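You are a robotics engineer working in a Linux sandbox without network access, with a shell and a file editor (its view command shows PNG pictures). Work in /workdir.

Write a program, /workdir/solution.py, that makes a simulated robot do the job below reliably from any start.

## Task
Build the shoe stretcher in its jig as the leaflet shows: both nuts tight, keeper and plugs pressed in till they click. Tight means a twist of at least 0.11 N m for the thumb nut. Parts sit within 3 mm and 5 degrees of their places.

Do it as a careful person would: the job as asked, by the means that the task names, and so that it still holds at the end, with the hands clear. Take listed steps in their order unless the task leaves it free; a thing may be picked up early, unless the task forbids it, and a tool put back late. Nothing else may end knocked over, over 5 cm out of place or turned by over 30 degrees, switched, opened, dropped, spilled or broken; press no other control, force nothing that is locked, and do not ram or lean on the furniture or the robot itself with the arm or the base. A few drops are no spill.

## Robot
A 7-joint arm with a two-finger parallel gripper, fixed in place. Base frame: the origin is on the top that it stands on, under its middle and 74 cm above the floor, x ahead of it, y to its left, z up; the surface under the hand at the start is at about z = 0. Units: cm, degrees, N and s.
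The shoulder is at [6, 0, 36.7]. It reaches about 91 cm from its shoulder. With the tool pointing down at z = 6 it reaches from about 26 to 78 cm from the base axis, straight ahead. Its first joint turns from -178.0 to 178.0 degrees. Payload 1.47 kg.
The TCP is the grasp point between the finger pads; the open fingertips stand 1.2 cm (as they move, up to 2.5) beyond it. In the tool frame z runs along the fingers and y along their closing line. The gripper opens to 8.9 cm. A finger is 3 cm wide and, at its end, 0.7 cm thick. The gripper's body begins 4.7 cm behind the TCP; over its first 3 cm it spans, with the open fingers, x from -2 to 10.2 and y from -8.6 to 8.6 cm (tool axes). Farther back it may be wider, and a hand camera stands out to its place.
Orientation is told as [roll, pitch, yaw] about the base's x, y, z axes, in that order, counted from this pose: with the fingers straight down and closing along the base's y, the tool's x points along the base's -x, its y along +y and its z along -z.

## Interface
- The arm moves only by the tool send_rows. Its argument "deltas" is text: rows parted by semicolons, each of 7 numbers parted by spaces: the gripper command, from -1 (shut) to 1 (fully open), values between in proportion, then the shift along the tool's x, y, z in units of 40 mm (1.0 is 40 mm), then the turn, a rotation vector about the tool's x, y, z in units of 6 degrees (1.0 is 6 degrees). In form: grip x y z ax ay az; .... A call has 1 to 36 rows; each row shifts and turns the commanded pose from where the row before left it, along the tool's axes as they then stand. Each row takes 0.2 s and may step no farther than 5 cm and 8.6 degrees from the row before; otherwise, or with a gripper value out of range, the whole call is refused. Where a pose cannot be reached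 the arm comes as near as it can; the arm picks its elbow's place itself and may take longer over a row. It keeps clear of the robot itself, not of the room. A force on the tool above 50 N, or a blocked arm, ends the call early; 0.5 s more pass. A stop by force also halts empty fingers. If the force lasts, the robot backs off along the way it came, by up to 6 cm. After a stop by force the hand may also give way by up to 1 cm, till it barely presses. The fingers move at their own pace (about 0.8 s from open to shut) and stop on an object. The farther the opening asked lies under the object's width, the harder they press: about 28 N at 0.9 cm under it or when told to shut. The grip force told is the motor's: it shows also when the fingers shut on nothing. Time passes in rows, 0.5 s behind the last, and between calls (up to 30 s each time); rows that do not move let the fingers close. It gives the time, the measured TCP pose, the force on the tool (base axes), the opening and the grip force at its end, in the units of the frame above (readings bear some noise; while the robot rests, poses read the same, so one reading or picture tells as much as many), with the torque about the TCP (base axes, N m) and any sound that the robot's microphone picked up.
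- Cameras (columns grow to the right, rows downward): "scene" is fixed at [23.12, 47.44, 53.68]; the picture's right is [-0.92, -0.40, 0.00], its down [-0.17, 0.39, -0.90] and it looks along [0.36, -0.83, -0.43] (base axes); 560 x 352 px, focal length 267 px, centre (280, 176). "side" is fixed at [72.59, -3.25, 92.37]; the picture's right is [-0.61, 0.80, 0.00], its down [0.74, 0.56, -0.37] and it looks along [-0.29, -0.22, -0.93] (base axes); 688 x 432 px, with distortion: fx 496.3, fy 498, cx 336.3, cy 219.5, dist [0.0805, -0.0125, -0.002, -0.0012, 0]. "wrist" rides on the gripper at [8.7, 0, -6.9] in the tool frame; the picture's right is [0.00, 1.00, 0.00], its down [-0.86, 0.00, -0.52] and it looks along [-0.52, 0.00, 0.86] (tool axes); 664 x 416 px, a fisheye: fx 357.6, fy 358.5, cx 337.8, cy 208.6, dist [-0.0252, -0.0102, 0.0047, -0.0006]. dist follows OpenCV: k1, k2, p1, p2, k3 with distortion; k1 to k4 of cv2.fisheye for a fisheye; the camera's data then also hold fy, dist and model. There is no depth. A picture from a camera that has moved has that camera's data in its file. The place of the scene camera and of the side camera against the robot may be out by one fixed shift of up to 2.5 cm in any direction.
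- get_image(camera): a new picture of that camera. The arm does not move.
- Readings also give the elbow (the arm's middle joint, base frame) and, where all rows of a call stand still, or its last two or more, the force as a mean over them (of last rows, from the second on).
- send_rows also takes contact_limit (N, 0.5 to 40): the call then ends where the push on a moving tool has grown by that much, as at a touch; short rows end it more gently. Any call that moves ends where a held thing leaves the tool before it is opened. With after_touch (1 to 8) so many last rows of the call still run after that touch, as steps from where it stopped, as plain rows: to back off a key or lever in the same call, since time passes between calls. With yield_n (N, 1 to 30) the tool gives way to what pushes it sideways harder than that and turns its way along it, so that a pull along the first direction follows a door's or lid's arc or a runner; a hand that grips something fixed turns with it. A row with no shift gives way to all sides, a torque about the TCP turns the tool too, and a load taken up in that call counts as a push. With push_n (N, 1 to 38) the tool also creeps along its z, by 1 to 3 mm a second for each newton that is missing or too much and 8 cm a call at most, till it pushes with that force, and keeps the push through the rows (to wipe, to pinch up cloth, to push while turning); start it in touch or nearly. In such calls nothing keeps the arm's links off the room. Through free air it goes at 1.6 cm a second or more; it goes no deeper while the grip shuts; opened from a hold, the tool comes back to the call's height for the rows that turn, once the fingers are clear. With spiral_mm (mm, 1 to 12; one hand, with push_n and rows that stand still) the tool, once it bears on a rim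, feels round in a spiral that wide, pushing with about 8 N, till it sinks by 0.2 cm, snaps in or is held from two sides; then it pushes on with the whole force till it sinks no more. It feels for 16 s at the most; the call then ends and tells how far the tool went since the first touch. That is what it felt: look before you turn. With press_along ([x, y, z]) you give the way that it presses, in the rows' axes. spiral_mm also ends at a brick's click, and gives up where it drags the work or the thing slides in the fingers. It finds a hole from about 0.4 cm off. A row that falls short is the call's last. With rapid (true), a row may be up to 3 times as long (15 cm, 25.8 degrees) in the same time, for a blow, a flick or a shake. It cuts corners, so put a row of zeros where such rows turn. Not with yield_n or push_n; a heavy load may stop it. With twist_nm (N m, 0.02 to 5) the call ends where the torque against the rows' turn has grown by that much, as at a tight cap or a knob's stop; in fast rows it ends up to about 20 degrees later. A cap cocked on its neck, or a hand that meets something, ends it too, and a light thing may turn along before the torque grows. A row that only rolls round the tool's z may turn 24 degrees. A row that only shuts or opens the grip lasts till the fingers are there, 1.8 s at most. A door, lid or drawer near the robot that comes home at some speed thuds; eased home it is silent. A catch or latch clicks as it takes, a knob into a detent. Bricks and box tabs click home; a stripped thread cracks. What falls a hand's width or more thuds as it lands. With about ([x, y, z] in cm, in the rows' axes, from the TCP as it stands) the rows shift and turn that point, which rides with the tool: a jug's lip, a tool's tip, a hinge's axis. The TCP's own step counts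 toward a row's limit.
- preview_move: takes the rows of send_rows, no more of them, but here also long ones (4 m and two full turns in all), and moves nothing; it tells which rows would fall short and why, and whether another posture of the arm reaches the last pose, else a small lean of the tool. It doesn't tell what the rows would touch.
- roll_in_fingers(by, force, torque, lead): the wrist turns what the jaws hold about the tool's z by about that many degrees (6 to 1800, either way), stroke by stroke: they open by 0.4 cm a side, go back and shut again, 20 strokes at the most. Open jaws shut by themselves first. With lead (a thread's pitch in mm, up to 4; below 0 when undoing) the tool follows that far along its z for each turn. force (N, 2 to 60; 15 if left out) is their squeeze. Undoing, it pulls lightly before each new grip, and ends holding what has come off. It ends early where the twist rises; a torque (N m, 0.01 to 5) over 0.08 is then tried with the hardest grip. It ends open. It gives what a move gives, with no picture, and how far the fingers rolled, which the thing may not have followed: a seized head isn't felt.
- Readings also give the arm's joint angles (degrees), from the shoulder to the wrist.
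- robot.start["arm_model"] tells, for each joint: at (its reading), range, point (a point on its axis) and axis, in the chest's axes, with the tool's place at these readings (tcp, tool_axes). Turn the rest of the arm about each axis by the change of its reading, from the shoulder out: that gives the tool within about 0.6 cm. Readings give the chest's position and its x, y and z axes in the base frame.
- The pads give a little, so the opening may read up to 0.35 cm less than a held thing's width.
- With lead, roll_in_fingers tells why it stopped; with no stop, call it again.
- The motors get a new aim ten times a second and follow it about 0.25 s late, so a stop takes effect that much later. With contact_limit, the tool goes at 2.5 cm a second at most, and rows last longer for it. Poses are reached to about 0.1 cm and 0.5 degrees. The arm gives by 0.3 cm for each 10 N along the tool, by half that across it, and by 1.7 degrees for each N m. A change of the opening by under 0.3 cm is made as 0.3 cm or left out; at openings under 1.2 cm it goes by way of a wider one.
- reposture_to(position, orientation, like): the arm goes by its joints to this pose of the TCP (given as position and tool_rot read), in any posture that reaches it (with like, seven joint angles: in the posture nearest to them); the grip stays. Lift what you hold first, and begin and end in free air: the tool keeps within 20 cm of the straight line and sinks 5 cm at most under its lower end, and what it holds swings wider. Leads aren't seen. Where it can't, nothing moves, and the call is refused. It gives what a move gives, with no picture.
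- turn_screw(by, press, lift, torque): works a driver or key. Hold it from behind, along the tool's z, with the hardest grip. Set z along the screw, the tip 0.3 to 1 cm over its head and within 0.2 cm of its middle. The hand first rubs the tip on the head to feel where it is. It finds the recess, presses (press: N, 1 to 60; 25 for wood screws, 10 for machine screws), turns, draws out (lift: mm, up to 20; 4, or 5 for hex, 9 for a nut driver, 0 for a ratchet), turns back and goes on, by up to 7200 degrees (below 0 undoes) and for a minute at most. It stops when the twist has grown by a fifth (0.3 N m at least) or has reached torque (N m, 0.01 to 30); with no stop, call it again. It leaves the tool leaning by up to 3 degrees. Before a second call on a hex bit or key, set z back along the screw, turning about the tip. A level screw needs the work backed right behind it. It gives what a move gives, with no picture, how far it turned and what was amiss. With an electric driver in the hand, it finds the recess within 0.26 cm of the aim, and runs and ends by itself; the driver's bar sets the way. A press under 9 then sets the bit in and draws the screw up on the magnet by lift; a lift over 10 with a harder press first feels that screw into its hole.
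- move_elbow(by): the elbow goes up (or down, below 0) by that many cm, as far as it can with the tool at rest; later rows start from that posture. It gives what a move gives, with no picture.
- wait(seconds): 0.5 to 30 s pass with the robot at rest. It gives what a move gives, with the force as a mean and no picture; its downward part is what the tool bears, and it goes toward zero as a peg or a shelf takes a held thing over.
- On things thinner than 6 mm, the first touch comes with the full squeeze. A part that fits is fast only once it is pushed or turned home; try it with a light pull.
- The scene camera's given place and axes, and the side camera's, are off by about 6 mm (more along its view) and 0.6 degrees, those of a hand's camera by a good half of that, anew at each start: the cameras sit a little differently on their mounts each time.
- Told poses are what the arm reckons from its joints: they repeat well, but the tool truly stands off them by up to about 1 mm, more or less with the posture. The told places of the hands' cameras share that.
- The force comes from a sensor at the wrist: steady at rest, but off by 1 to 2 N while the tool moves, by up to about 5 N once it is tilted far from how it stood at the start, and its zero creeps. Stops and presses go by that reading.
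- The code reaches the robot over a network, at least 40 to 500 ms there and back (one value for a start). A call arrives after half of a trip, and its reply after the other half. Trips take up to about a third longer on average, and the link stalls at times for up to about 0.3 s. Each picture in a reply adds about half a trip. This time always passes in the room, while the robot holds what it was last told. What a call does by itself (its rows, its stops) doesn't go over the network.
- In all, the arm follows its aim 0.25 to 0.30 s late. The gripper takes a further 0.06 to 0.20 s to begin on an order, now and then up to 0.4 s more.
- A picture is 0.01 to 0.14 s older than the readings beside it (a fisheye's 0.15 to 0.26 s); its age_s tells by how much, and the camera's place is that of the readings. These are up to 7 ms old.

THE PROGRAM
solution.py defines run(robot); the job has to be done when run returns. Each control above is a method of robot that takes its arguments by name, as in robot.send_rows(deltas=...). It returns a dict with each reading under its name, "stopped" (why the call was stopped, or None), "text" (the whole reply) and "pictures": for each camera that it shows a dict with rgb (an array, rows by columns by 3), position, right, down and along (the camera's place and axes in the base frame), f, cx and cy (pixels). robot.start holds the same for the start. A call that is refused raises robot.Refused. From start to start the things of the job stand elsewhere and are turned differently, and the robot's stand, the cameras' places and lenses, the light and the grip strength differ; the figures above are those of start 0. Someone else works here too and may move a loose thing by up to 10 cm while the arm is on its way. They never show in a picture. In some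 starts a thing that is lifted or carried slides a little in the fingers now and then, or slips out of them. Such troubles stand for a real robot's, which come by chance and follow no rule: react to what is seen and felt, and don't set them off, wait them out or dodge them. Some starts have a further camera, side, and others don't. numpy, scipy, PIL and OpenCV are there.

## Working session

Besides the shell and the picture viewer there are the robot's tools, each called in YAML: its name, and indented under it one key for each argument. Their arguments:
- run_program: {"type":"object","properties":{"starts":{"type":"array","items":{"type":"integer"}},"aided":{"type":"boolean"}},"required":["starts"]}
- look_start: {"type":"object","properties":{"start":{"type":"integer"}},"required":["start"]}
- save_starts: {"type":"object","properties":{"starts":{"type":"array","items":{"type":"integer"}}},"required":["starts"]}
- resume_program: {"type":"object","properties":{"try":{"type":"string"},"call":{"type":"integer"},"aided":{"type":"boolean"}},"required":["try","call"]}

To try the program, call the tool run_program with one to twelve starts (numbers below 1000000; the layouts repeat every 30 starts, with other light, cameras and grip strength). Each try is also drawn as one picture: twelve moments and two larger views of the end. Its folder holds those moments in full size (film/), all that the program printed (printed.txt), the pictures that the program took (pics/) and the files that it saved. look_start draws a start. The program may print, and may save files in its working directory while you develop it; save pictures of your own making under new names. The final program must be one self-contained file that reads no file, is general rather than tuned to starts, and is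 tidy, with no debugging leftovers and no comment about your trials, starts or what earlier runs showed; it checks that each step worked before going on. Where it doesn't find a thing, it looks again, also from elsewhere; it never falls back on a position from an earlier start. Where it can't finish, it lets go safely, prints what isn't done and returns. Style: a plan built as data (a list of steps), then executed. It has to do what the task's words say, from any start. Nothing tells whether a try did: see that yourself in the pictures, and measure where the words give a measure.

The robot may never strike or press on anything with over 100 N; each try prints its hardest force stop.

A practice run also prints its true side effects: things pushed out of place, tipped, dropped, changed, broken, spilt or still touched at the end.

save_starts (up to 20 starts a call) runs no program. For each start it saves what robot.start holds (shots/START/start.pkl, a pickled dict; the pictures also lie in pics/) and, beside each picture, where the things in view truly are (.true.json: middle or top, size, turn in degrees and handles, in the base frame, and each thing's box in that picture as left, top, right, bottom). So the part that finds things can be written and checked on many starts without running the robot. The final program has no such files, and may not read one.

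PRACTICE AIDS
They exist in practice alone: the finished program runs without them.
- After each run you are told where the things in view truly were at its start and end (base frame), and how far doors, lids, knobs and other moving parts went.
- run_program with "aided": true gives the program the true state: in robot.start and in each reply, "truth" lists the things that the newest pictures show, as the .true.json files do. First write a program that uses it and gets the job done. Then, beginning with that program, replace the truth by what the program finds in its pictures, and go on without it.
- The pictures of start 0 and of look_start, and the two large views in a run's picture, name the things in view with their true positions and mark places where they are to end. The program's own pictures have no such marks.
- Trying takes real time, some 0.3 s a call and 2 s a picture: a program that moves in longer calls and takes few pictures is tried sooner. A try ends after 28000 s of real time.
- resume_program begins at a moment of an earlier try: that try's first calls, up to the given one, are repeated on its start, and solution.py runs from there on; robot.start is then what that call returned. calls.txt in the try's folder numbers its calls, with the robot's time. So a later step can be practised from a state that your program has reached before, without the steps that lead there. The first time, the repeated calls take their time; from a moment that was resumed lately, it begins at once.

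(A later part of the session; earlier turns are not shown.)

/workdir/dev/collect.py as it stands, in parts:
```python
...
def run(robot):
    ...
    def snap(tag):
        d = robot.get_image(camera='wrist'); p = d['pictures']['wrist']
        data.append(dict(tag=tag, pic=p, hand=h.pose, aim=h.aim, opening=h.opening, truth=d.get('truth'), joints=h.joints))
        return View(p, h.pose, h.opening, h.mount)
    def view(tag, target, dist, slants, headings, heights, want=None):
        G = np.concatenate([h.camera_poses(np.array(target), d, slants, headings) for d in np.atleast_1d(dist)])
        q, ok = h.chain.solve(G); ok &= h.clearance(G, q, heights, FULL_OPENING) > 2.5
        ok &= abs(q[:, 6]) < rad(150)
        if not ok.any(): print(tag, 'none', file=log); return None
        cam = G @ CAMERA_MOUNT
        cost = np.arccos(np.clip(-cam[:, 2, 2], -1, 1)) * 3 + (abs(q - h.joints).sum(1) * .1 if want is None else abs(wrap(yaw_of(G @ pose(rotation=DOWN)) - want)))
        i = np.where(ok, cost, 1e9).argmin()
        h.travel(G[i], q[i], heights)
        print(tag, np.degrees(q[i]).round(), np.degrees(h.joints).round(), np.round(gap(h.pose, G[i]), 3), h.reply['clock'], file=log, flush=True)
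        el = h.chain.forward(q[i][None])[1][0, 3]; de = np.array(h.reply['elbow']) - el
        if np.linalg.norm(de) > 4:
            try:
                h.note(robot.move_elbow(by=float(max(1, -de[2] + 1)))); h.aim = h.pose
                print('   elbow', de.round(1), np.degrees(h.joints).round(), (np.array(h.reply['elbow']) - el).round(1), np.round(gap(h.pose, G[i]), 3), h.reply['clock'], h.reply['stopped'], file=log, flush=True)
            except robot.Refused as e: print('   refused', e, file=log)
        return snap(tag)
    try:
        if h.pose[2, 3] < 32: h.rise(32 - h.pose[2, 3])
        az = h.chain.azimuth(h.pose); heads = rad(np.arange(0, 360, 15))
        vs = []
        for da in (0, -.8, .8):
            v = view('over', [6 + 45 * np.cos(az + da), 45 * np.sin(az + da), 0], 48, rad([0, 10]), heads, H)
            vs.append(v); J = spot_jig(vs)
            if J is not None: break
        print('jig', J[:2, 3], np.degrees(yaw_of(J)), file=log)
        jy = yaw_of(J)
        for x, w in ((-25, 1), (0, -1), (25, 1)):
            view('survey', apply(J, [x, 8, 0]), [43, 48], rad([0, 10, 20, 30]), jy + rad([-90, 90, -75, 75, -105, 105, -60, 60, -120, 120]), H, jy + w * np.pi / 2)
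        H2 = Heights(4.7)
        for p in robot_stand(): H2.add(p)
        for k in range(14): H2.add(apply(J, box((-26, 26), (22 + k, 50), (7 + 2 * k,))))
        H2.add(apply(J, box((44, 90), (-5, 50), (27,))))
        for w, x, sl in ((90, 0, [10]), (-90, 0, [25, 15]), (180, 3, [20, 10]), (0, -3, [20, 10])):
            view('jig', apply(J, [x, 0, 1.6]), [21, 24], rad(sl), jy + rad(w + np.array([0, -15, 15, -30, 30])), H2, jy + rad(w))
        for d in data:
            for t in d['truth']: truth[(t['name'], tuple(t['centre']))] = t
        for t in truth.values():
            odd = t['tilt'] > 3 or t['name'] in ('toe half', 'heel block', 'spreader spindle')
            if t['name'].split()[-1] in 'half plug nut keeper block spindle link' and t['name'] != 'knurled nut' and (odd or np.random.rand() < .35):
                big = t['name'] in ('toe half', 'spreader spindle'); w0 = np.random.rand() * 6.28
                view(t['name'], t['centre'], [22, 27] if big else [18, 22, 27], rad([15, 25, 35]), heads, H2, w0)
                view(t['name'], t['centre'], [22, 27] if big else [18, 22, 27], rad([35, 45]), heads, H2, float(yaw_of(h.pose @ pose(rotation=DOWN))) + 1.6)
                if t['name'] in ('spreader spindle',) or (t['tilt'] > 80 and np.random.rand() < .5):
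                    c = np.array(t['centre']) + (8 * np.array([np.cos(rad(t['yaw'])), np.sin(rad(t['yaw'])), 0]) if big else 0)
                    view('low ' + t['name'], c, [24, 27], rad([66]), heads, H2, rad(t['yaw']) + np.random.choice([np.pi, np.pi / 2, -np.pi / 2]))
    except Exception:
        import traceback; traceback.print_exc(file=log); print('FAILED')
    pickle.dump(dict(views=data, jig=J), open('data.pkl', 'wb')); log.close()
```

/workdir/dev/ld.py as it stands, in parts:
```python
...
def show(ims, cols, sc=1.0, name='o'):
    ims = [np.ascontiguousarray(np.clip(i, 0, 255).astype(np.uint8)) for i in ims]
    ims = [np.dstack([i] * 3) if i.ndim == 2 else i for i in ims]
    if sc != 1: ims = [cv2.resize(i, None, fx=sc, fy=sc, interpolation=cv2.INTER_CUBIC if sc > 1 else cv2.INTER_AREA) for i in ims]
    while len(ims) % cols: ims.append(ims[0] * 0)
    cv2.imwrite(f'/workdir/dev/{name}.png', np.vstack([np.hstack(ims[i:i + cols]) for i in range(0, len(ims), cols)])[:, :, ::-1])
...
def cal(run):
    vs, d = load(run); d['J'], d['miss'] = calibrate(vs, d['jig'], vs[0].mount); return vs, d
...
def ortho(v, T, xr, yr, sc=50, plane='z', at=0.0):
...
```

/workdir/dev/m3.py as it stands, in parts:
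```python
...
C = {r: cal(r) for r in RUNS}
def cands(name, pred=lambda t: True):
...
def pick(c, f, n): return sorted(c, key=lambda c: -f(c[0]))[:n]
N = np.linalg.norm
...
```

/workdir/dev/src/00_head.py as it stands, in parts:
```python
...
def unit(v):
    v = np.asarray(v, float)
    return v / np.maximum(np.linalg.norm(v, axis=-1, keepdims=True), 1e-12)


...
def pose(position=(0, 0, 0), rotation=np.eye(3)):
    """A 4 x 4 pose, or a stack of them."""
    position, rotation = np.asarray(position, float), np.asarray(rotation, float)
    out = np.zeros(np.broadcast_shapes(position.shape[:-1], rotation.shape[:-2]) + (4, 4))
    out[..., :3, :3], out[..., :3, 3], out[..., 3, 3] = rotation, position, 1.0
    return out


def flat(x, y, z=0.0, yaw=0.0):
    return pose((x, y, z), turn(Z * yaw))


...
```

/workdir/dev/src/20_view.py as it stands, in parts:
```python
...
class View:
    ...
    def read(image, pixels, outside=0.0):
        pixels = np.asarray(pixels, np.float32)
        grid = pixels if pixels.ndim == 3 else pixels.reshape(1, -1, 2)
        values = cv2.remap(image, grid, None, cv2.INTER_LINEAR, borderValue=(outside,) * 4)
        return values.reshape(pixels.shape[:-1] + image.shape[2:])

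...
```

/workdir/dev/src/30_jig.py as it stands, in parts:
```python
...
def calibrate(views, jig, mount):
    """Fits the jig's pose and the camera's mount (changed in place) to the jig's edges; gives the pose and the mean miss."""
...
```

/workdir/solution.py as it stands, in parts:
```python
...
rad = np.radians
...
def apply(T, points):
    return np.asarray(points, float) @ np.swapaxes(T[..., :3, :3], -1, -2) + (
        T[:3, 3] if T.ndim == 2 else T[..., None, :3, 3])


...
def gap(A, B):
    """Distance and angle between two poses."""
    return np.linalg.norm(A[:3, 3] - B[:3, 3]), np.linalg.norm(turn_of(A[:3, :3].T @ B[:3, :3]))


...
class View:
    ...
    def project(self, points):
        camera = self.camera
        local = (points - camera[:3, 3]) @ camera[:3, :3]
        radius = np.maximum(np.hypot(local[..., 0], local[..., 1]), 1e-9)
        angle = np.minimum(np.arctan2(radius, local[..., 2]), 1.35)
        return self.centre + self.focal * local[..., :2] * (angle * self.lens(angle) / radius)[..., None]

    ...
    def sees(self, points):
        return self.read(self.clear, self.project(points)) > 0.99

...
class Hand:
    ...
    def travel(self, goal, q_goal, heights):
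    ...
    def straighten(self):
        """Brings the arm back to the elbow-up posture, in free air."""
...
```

View /workdir/dev/o.png

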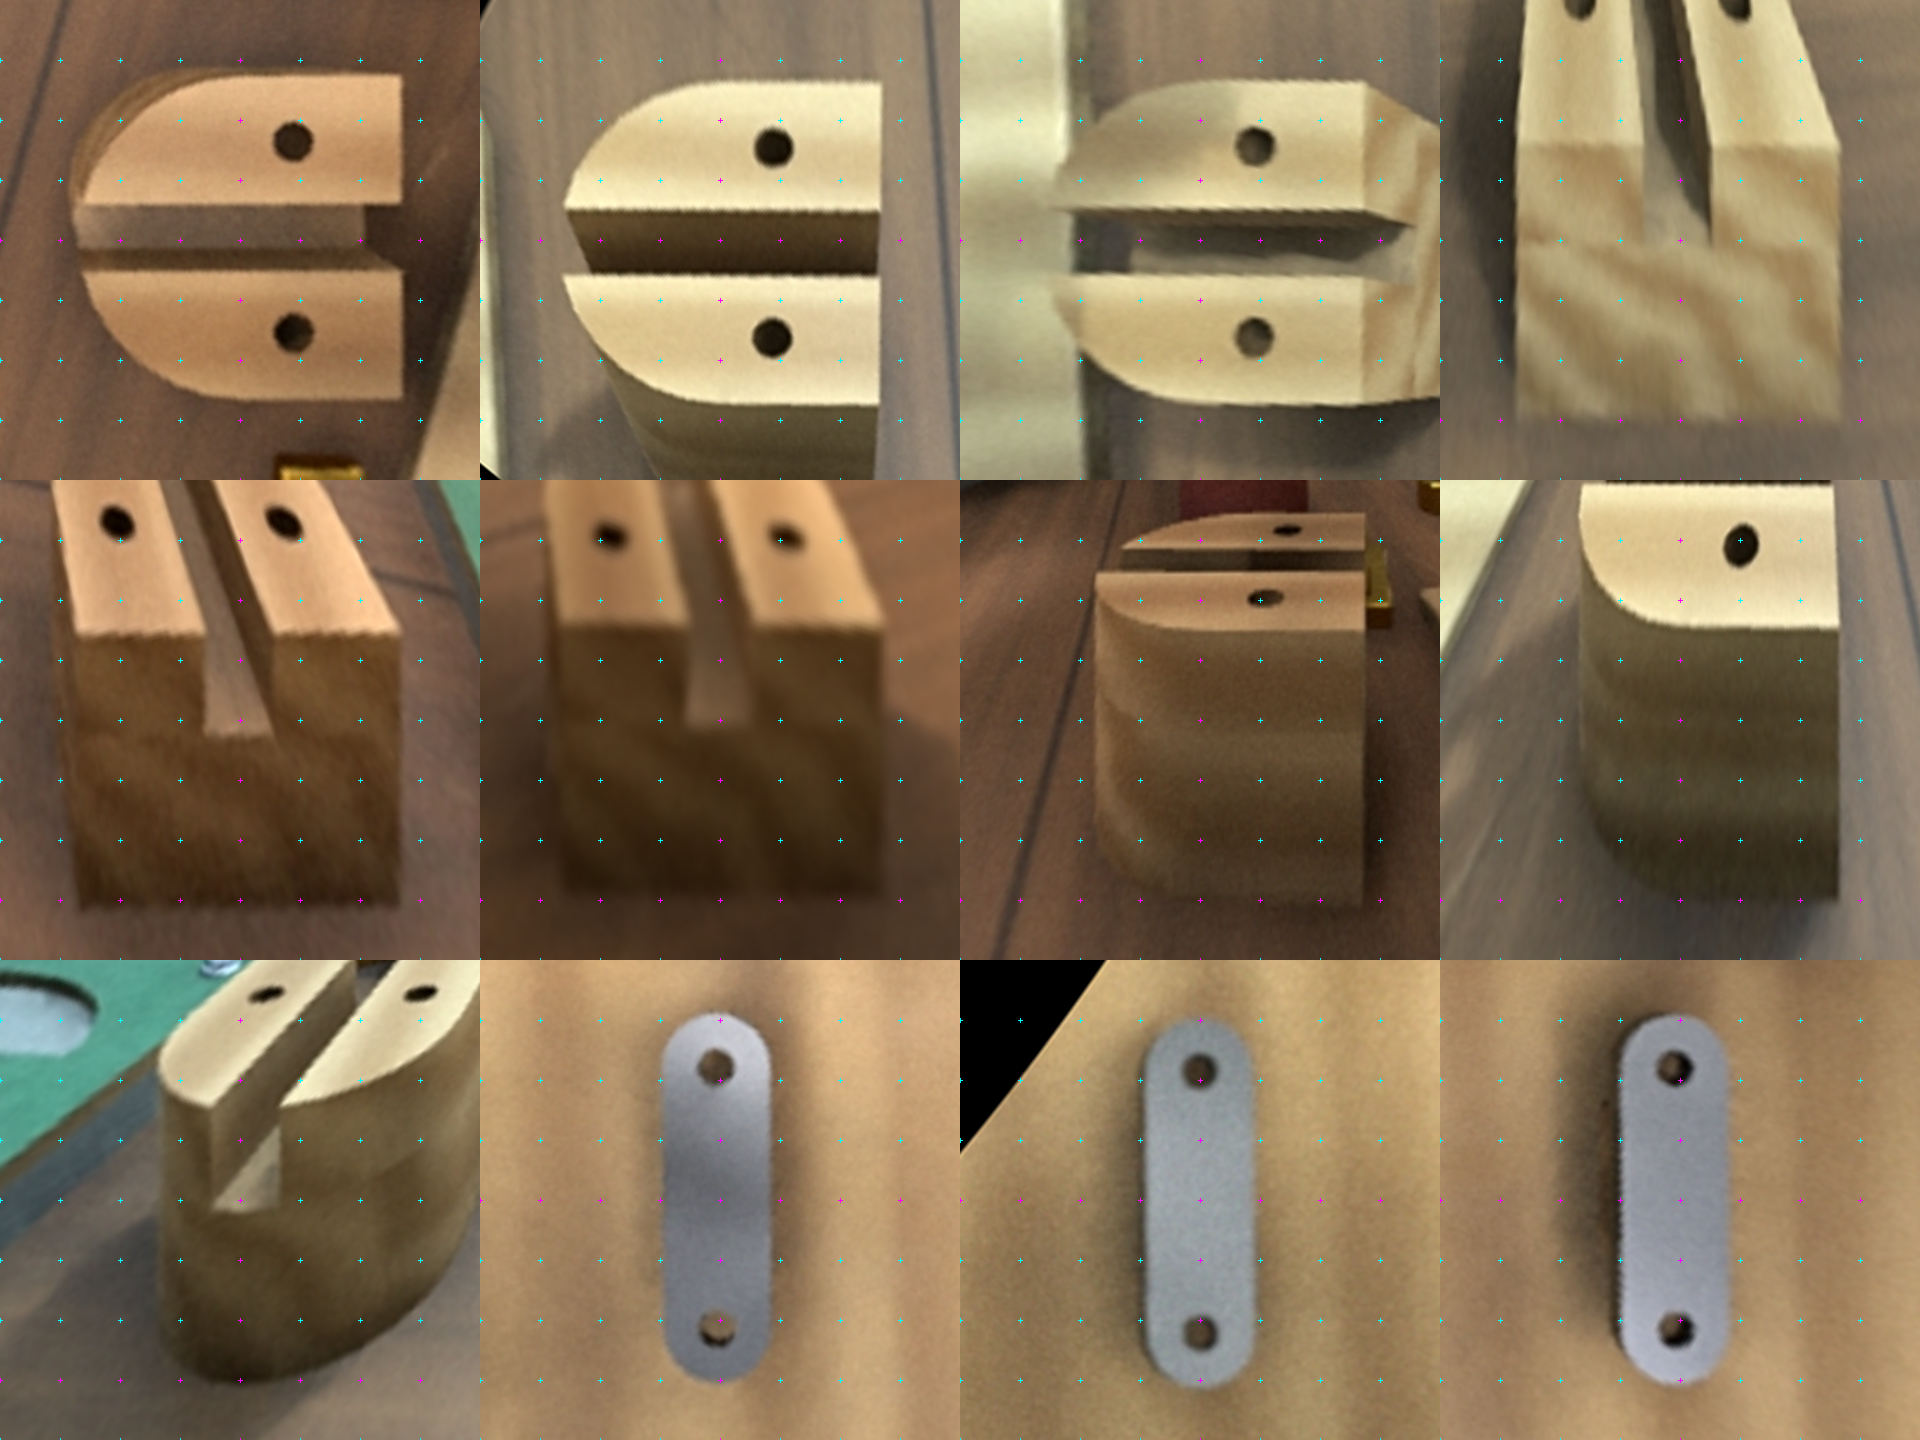

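```bash
cd /workdir/dev && cat > m4.py <<'EOF'
exec(open('m3.py').read().split("if __name__")[0])
c = cands('spreader spindle', lambda t: t['tilt'] < 2); print(set((x[3], str(x[4])) for x in c)); ims = []
for e, v, P, r, t in pick(c, lambda e: e[2] ** 3 / N(e) ** 4, 2): print(e); ims.append(ortho(v, P, (-12, 12), (-3.5, 3.5), 40, 'z', 1.5))
for e, v, P, r, t in pick(c, lambda e: abs(e[1]) ** 2 / N(e) ** 3, 4): print(e); ims.append(ortho(v, P, (-12, 12), (-2, 5), 40, 'y', 0))
row = []
for e, v, P, r, t in pick(c, lambda e: (e[0] - 10) ** 3 / N(e - (10, 0, 0)) ** 4, 4): print(e); row.append(ortho(v, P, (-4, 4), (-1, 3.666), 60, 'x', 10.8)[:280])
ims += [np.hstack(row[:2]), np.hstack(row[2:])]; row = []
for e, v, P, r, t in pick(c, lambda e: e[2] / N(e - (10, 0, 0)) ** 2, 4): print(e); row.append(ortho(v, P @ flat(9, 0, 0, np.pi / 2), (-4, 4), (-2.3, 2.366), 60, 'z', 2.2)[:280])
ims += [np.hstack(row[:2]), np.hstack(row[2:])]
show(ims, 2)
EOF
python m4.py
```

```text
{('008_start12', "{'name': 'spreader spindle', 'centre': [36.6, -20.1, 3.0], 'size': [21.6, 5.8, 3.0], 'yaw': -91.0, 'tilt': 0, 'foot_top_z': [1.5, 4.5]}"), ('007_start28', "{'name': 'spreader spindle', 'centre': [42.4, 7.0, 3.2], 'size': [21.6, 5.8, 3.0], 'yaw': 150.0, 'tilt': 0, 'foot_top_z': [1.7, 4.7]}"), ('008_start6', "{'name': 'spreader spindle', 'centre': [58.3, 15.5, 3.0], 'size': [21.6, 5.8, 3.0], 'yaw': -135.0, 'tilt': 0, 'foot_top_z': [1.5, 4.5]}")}
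[-2.952 -0.923 17.322]
[ 3.57  -1.904 19.962]
[  6.372 -10.658  19.231]
[  6.914 -13.364  22.012]
[-11.672 -23.266  39.754]
[17.049 -7.466 15.402]
[28.873  5.71  10.951]
[31.707  6.928 12.49 ]
[31.892  3.944 22.429]
[17.049 -7.466 15.402]
[12.046  3.54  19.571]
[ 3.57  -1.904 19.962]
[17.049 -7.466 15.402]
[ 5.315 -1.509 22.156]
```

View /workdir/dev/o.png

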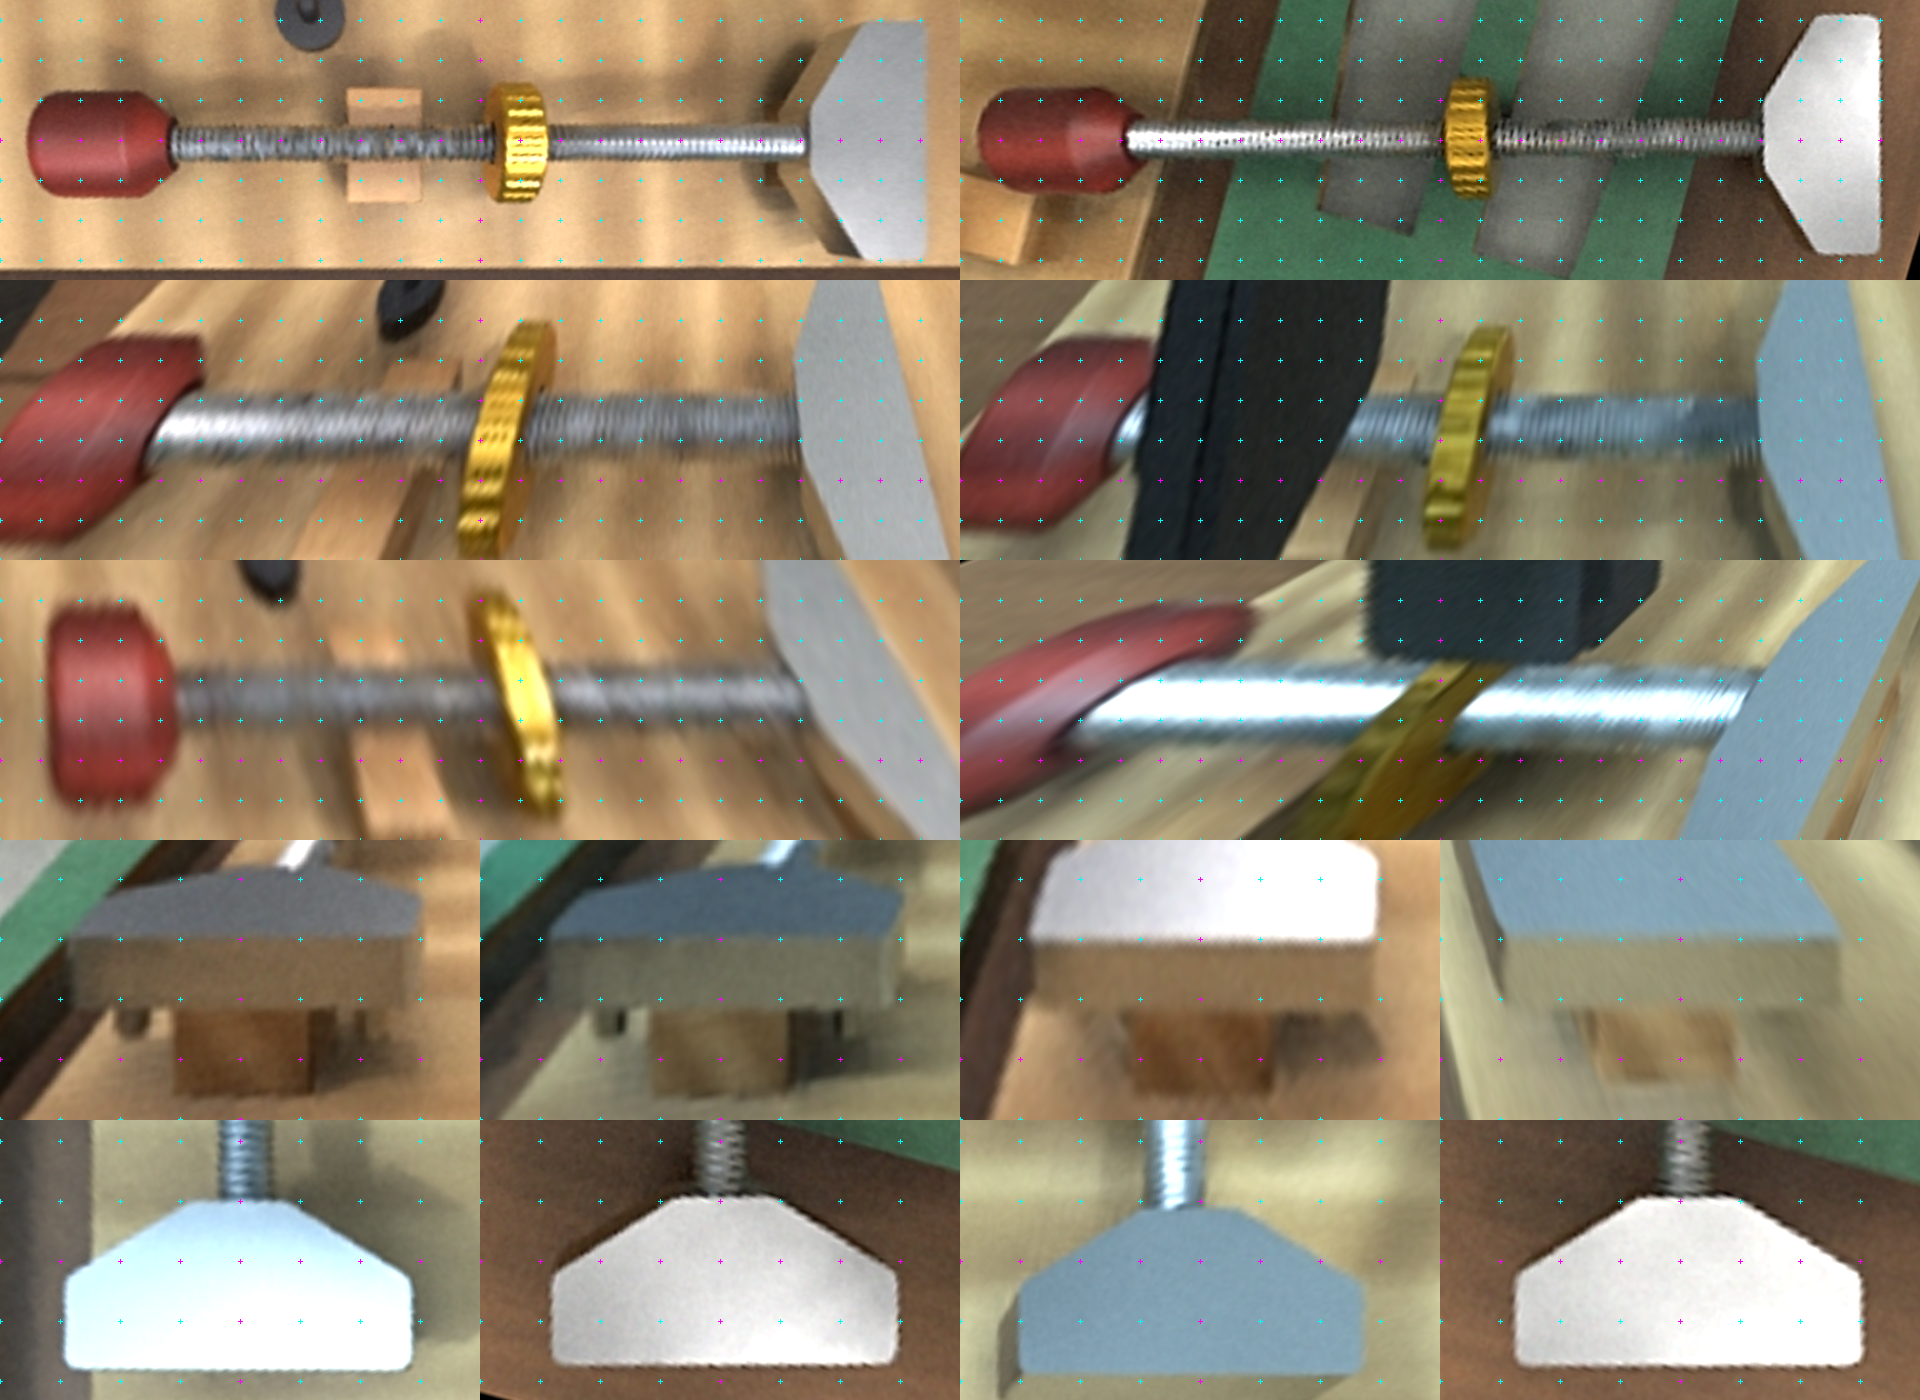

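```bash
cd /workdir/dev && cat > m5.py <<'EOF'
exec(open('m3.py').read().split("if __name__")[0])
ims = []
def facing(v, c, sc=64, half=2.5):
    z = unit(v.eye - c); x = unit(np.cross(Z, z)); T = pose(c, np.c_[x, np.cross(z, x), z]); return ortho(v, T, (-half, half), (-half, half), sc)
for name, n in (('brass keeper', 12), ('bunion plug', 12), ('thumb nut', 6)):
    c = cands(name)
    for e, v, P, r, t in pick(c, lambda e: (1.3 - .6 * e[2] / N(e)) / N(e), n): print(name, r, t['tilt'], t['foot_top_z'], np.degrees(np.arcsin(unit(v.eye - t['centre'])[2])).round(), N(e).round()); ims.append(facing(v, np.array(t['centre']), *((64, 2.5) if 'keep' in name else (106.67, 1.5)))[:320, :320])
show(ims, 6)
EOF
python m5.py
```

```text
brass keeper 008_start6 180 [0.0, 1.7] 24.0 24.0
brass keeper 008_start12 90 [0.0, 1.8] 55.0 19.0
brass keeper 008_start6 180 [0.0, 1.7] 42.0 22.0
brass keeper 008_start6 180 [0.0, 1.7] 75.0 18.0
brass keeper 008_start12 90 [0.0, 1.8] 75.0 19.0
brass keeper 008_start6 180 [0.0, 1.7] 55.0 22.0
brass keeper 007_start28 0 [0.0, 1.7] 49.0 24.0
brass keeper 008_start6 180 [0.0, 1.7] 55.0 23.0
brass keeper 008_start20 46 [-0.6, 2.9] 21.0 31.0
brass keeper 008_start6 180 [0.0, 1.7] 45.0 26.0
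brass keeper 007_start3 90 [0.0, 1.8] 44.0 27.0
brass keeper 007_start3 90 [0.0, 1.8] 74.0 23.0
bunion plug 008_start6 0 [0.8, 2.8] 40.0 17.0
bunion plug 008_start6 0 [0.8, 2.8] 58.0 18.0
bunion plug 007_start28 0 [0.8, 2.8] 55.0 18.0
bunion plug 008_start6 180 [0.8, 2.8] 54.0 18.0
bunion plug 008_start6 0 [0.0, 2.0] 54.0 18.0
bunion plug 008_start6 180 [0.8, 2.8] 24.0 24.0
bunion plug 008_start12 0 [1.2, 3.2] 55.0 19.0
bunion plug 008_start20 139 [0.7, 3.9] 54.0 19.0
bunion plug 008_start20 139 [0.7, 3.9] 23.0 25.0
bunion plug 008_start20 0 [0.0, 2.0] 48.0 20.0
bunion plug 008_start6 0 [1.1, 3.1] 41.0 22.0
bunion plug 008_start12 0 [1.2, 3.2] 42.0 22.0
thumb nut 008_start20 0 [0.8, 1.8] 36.0 18.0
thumb nut 008_start20 0 [0.8, 1.8] 54.0 18.0
thumb nut 008_start6 0 [0.0, 1.0] 45.0 21.0
thumb nut 008_start12 0 [0.0, 1.0] 48.0 21.0
thumb nut 008_start20 0 [0.8, 1.8] 74.0 18.0
thumb nut 007_start3 0 [0.8, 1.8] 54.0 22.0
```

View /workdir/dev/o.png

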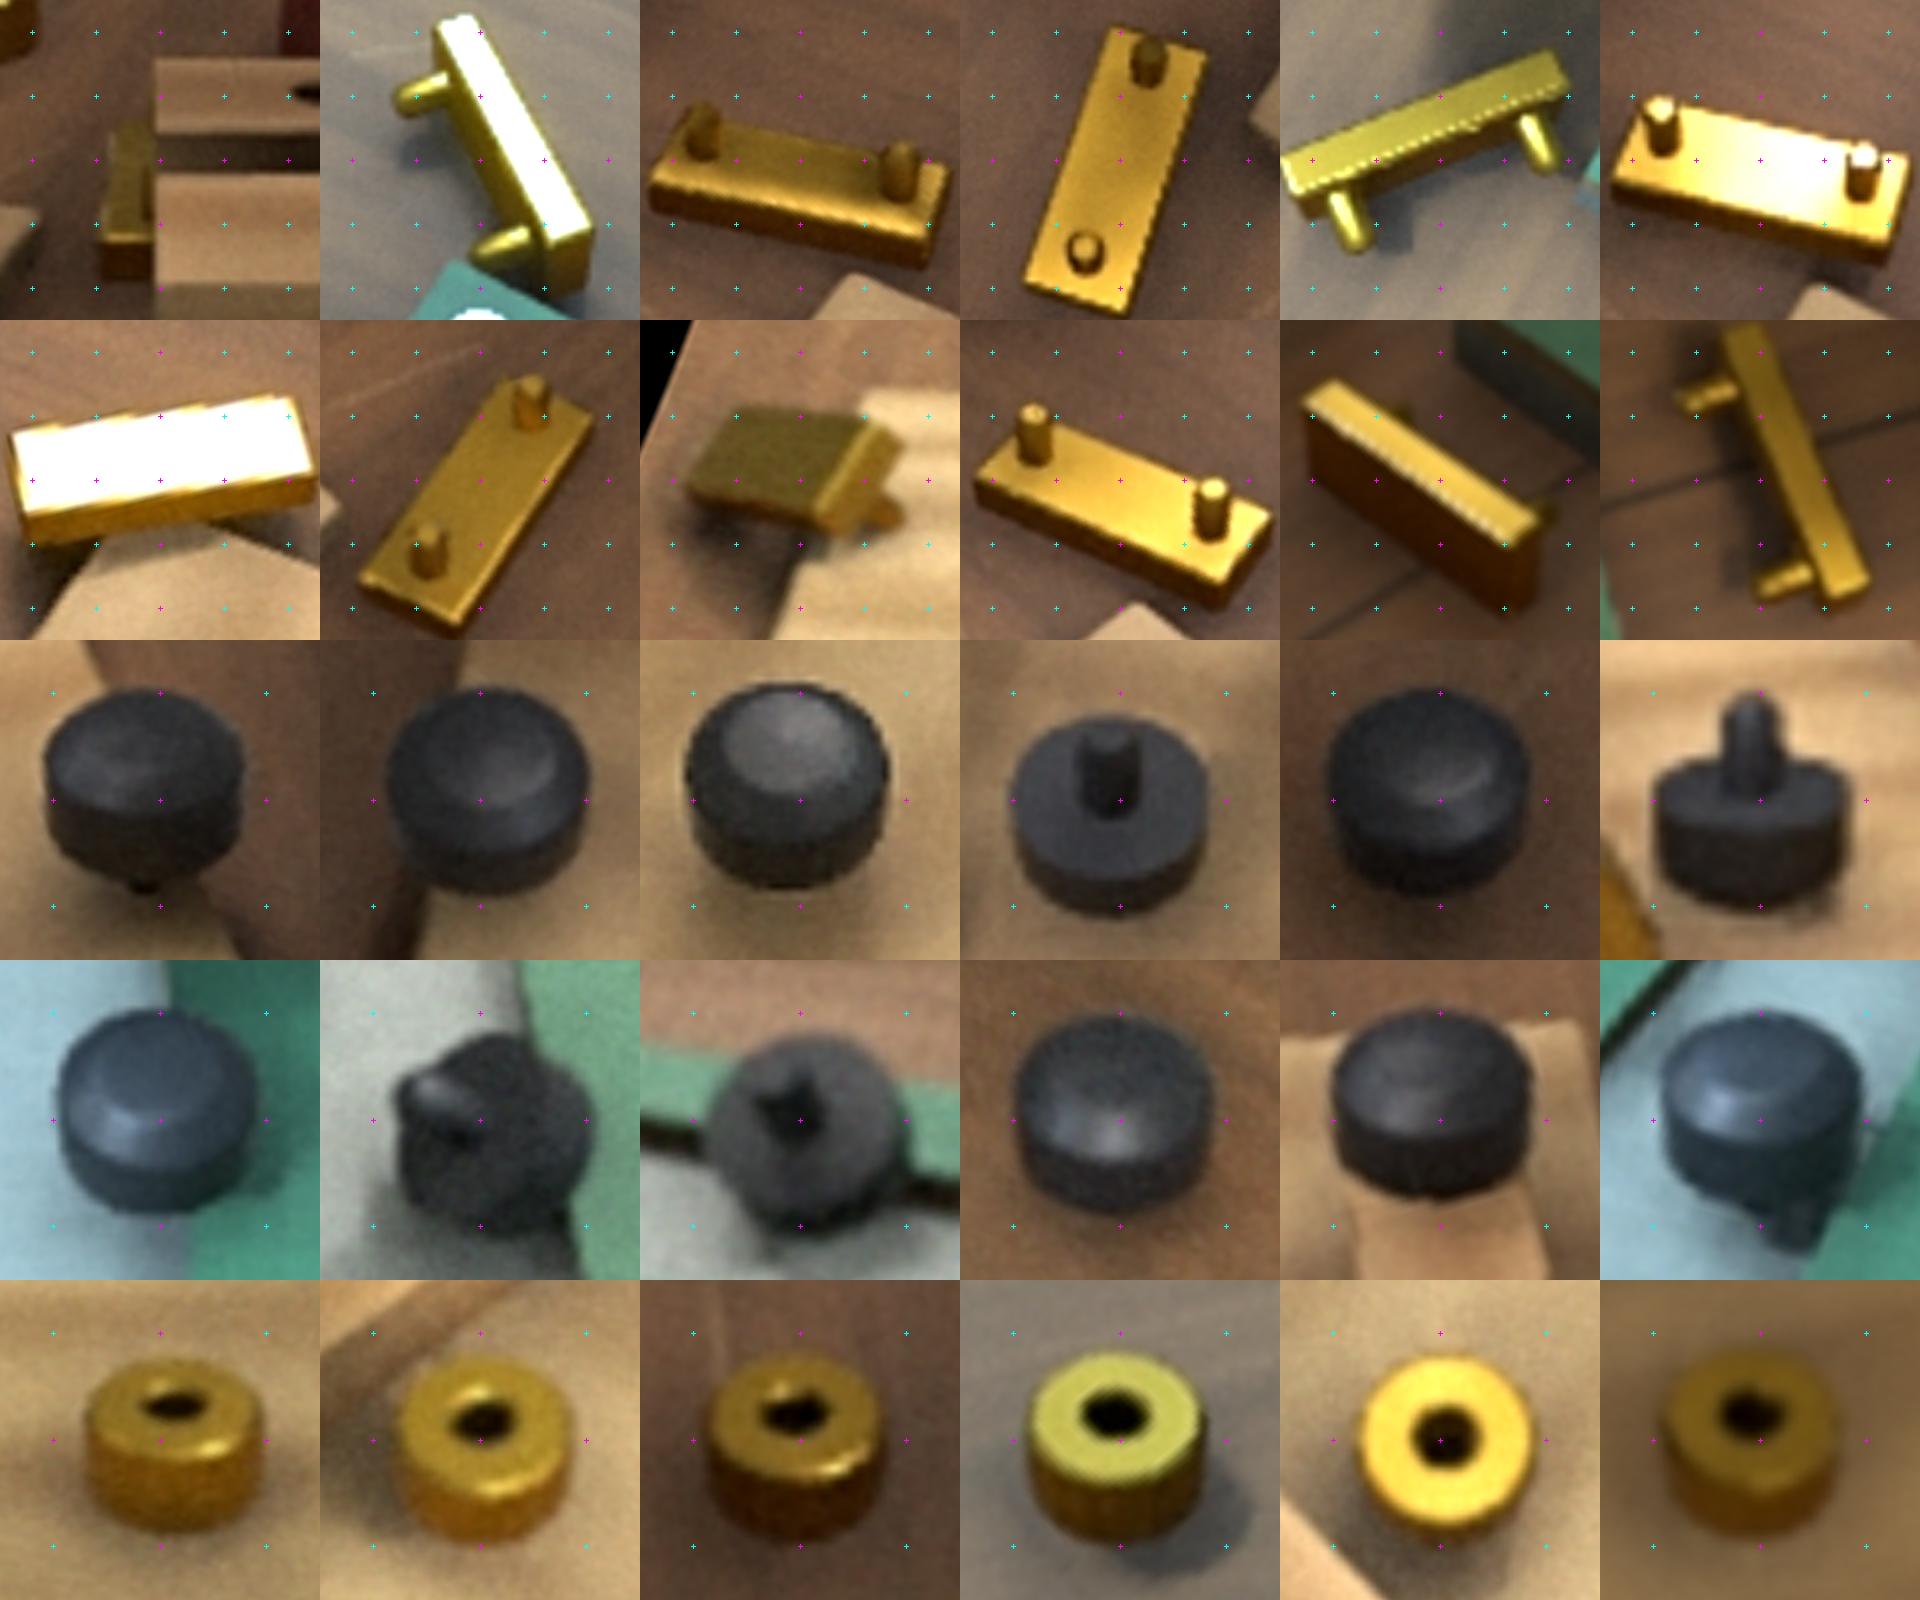

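```bash
cd /workdir
cd dev && python - <<'EOF'
import re
s=open('collect.py').read()
s=s.replace("        h.travel(G[i], q[i], heights)\n","        try: h.travel(G[i], q[i], heights)\n        except Trouble as e:\n            print(tag, e, h.pose[:3, 3], np.degrees(h.joints).round(), G[i][:3, 3], np.degrees(q[i]).round(), file=log, flush=True); return None\n")
a=s.index("        el = h.chain.forward"); b=s.index("        return snap(tag)")
s=s[:a]+"        if abs(h.joints[2]) > rad(35) and h.pose[2, 3] > 10:\n            t0 = h.reply['clock']; h.straighten(); print('   straighten', np.degrees(h.joints).round(), np.round(gap(h.pose, G[i]), 3), h.reply['clock'] - t0, file=log)\n"+s[b:]
s=s.replace("((90, 0, [10]), (-90, 0, [25, 15]), (180, 3, [20, 10]), (0, -3, [20, 10]))","((90, 0, [10]), (-90, 0, [25, 15]))")
s=s.replace("odd = t['tilt'] > 3 or t['name'] in ('toe half', 'heel block', 'spreader spindle')","odd = t['tilt'] > 3 or t['name'] in ('heel block', 'spreader spindle')")
s=s.replace("if t['name'] in ('spreader spindle',) or (t['tilt'] > 80 and np.random.rand() < .5):","if t['name'] != 'spreader spindle' and t['tilt'] > 30:")
s=s.replace("[24, 27], rad([66])","[20, 24, 27], rad([60])").replace("H2, rad(t['yaw']) + np.random.choice([np.pi, np.pi / 2, -np.pi / 2]))","H2, w0 + 3.5)")
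s=s.replace("    try:\n        if h.pose","    np.random.seed(int(abs(h.pose[0, 3]) * 100))\n    try:\n        if h.pose")
open('collect.py','w').write(s)
EOF
cat src/*.py collect.py > ../solution.py; cat > c1.py <<'EOF'
exec(open('m3.py').read().split("if __name__")[0])
for r,(vs,d) in C.items():
    J=d['J']; out=[]
    for v in vs:
        row=[]
        for pts in (apply(J,[(x,y,0) for x in np.arange(-16,16,1.) for y in (-7.5,-8.5,-10)]), apply(J,[(x,y,1.6) for x in np.arange(-9,-3,.7) for y in np.arange(-5,5)]), apply(J,[(x,y,1.2) for x in np.arange(0,11,1.) for y in (2.2,-2.2)])):
            ok=v.sees(pts)
            if ok.sum()>8: c=np.median(v.read(v.rgb,v.project(pts[ok])),0); row+=[c[1],np.log(c[0]/c[1]),np.log(c[2]/c[1])]
            else: row+=[np.nan]*3
        out.append(row)
    out=np.array(out); print(r,np.nanmedian(out,0),'\n      ',np.nanstd(out,0))
EOF
python c1.py
```

```text
007_start3 [ 87.453   0.299  -0.339 116.281  -0.418  -0.332 134.002   0.01   -0.122] 
       [10.276  0.074  0.046 15.539  0.048  0.023 20.091  0.006  0.019]
007_start28 [ 84.991   0.255  -0.271 115.897  -0.424  -0.274 124.985  -0.013  -0.093] 
       [11.243  0.134  0.04   8.98   0.025  0.011 11.541  0.007  0.05 ]
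008_start6 [101.914   0.258  -0.219 131.137  -0.436  -0.227 168.319  -0.013  -0.031] 
       [13.514  0.193  0.02  12.081  0.027  0.014 10.851  0.005  0.005]
008_start12 [108.333   0.085  -0.126 130.41   -0.648  -0.144 173.133  -0.199   0.058] 
       [17.189  0.134  0.032 17.342  0.048  0.021 20.12   0.006  0.007]
008_start20 [ 91.634   0.237  -0.254 126.498  -0.458  -0.251 165.295  -0.042  -0.053] 
       [13.953  0.138  0.029 12.642  0.031  0.016 16.99   0.006  0.006]
```

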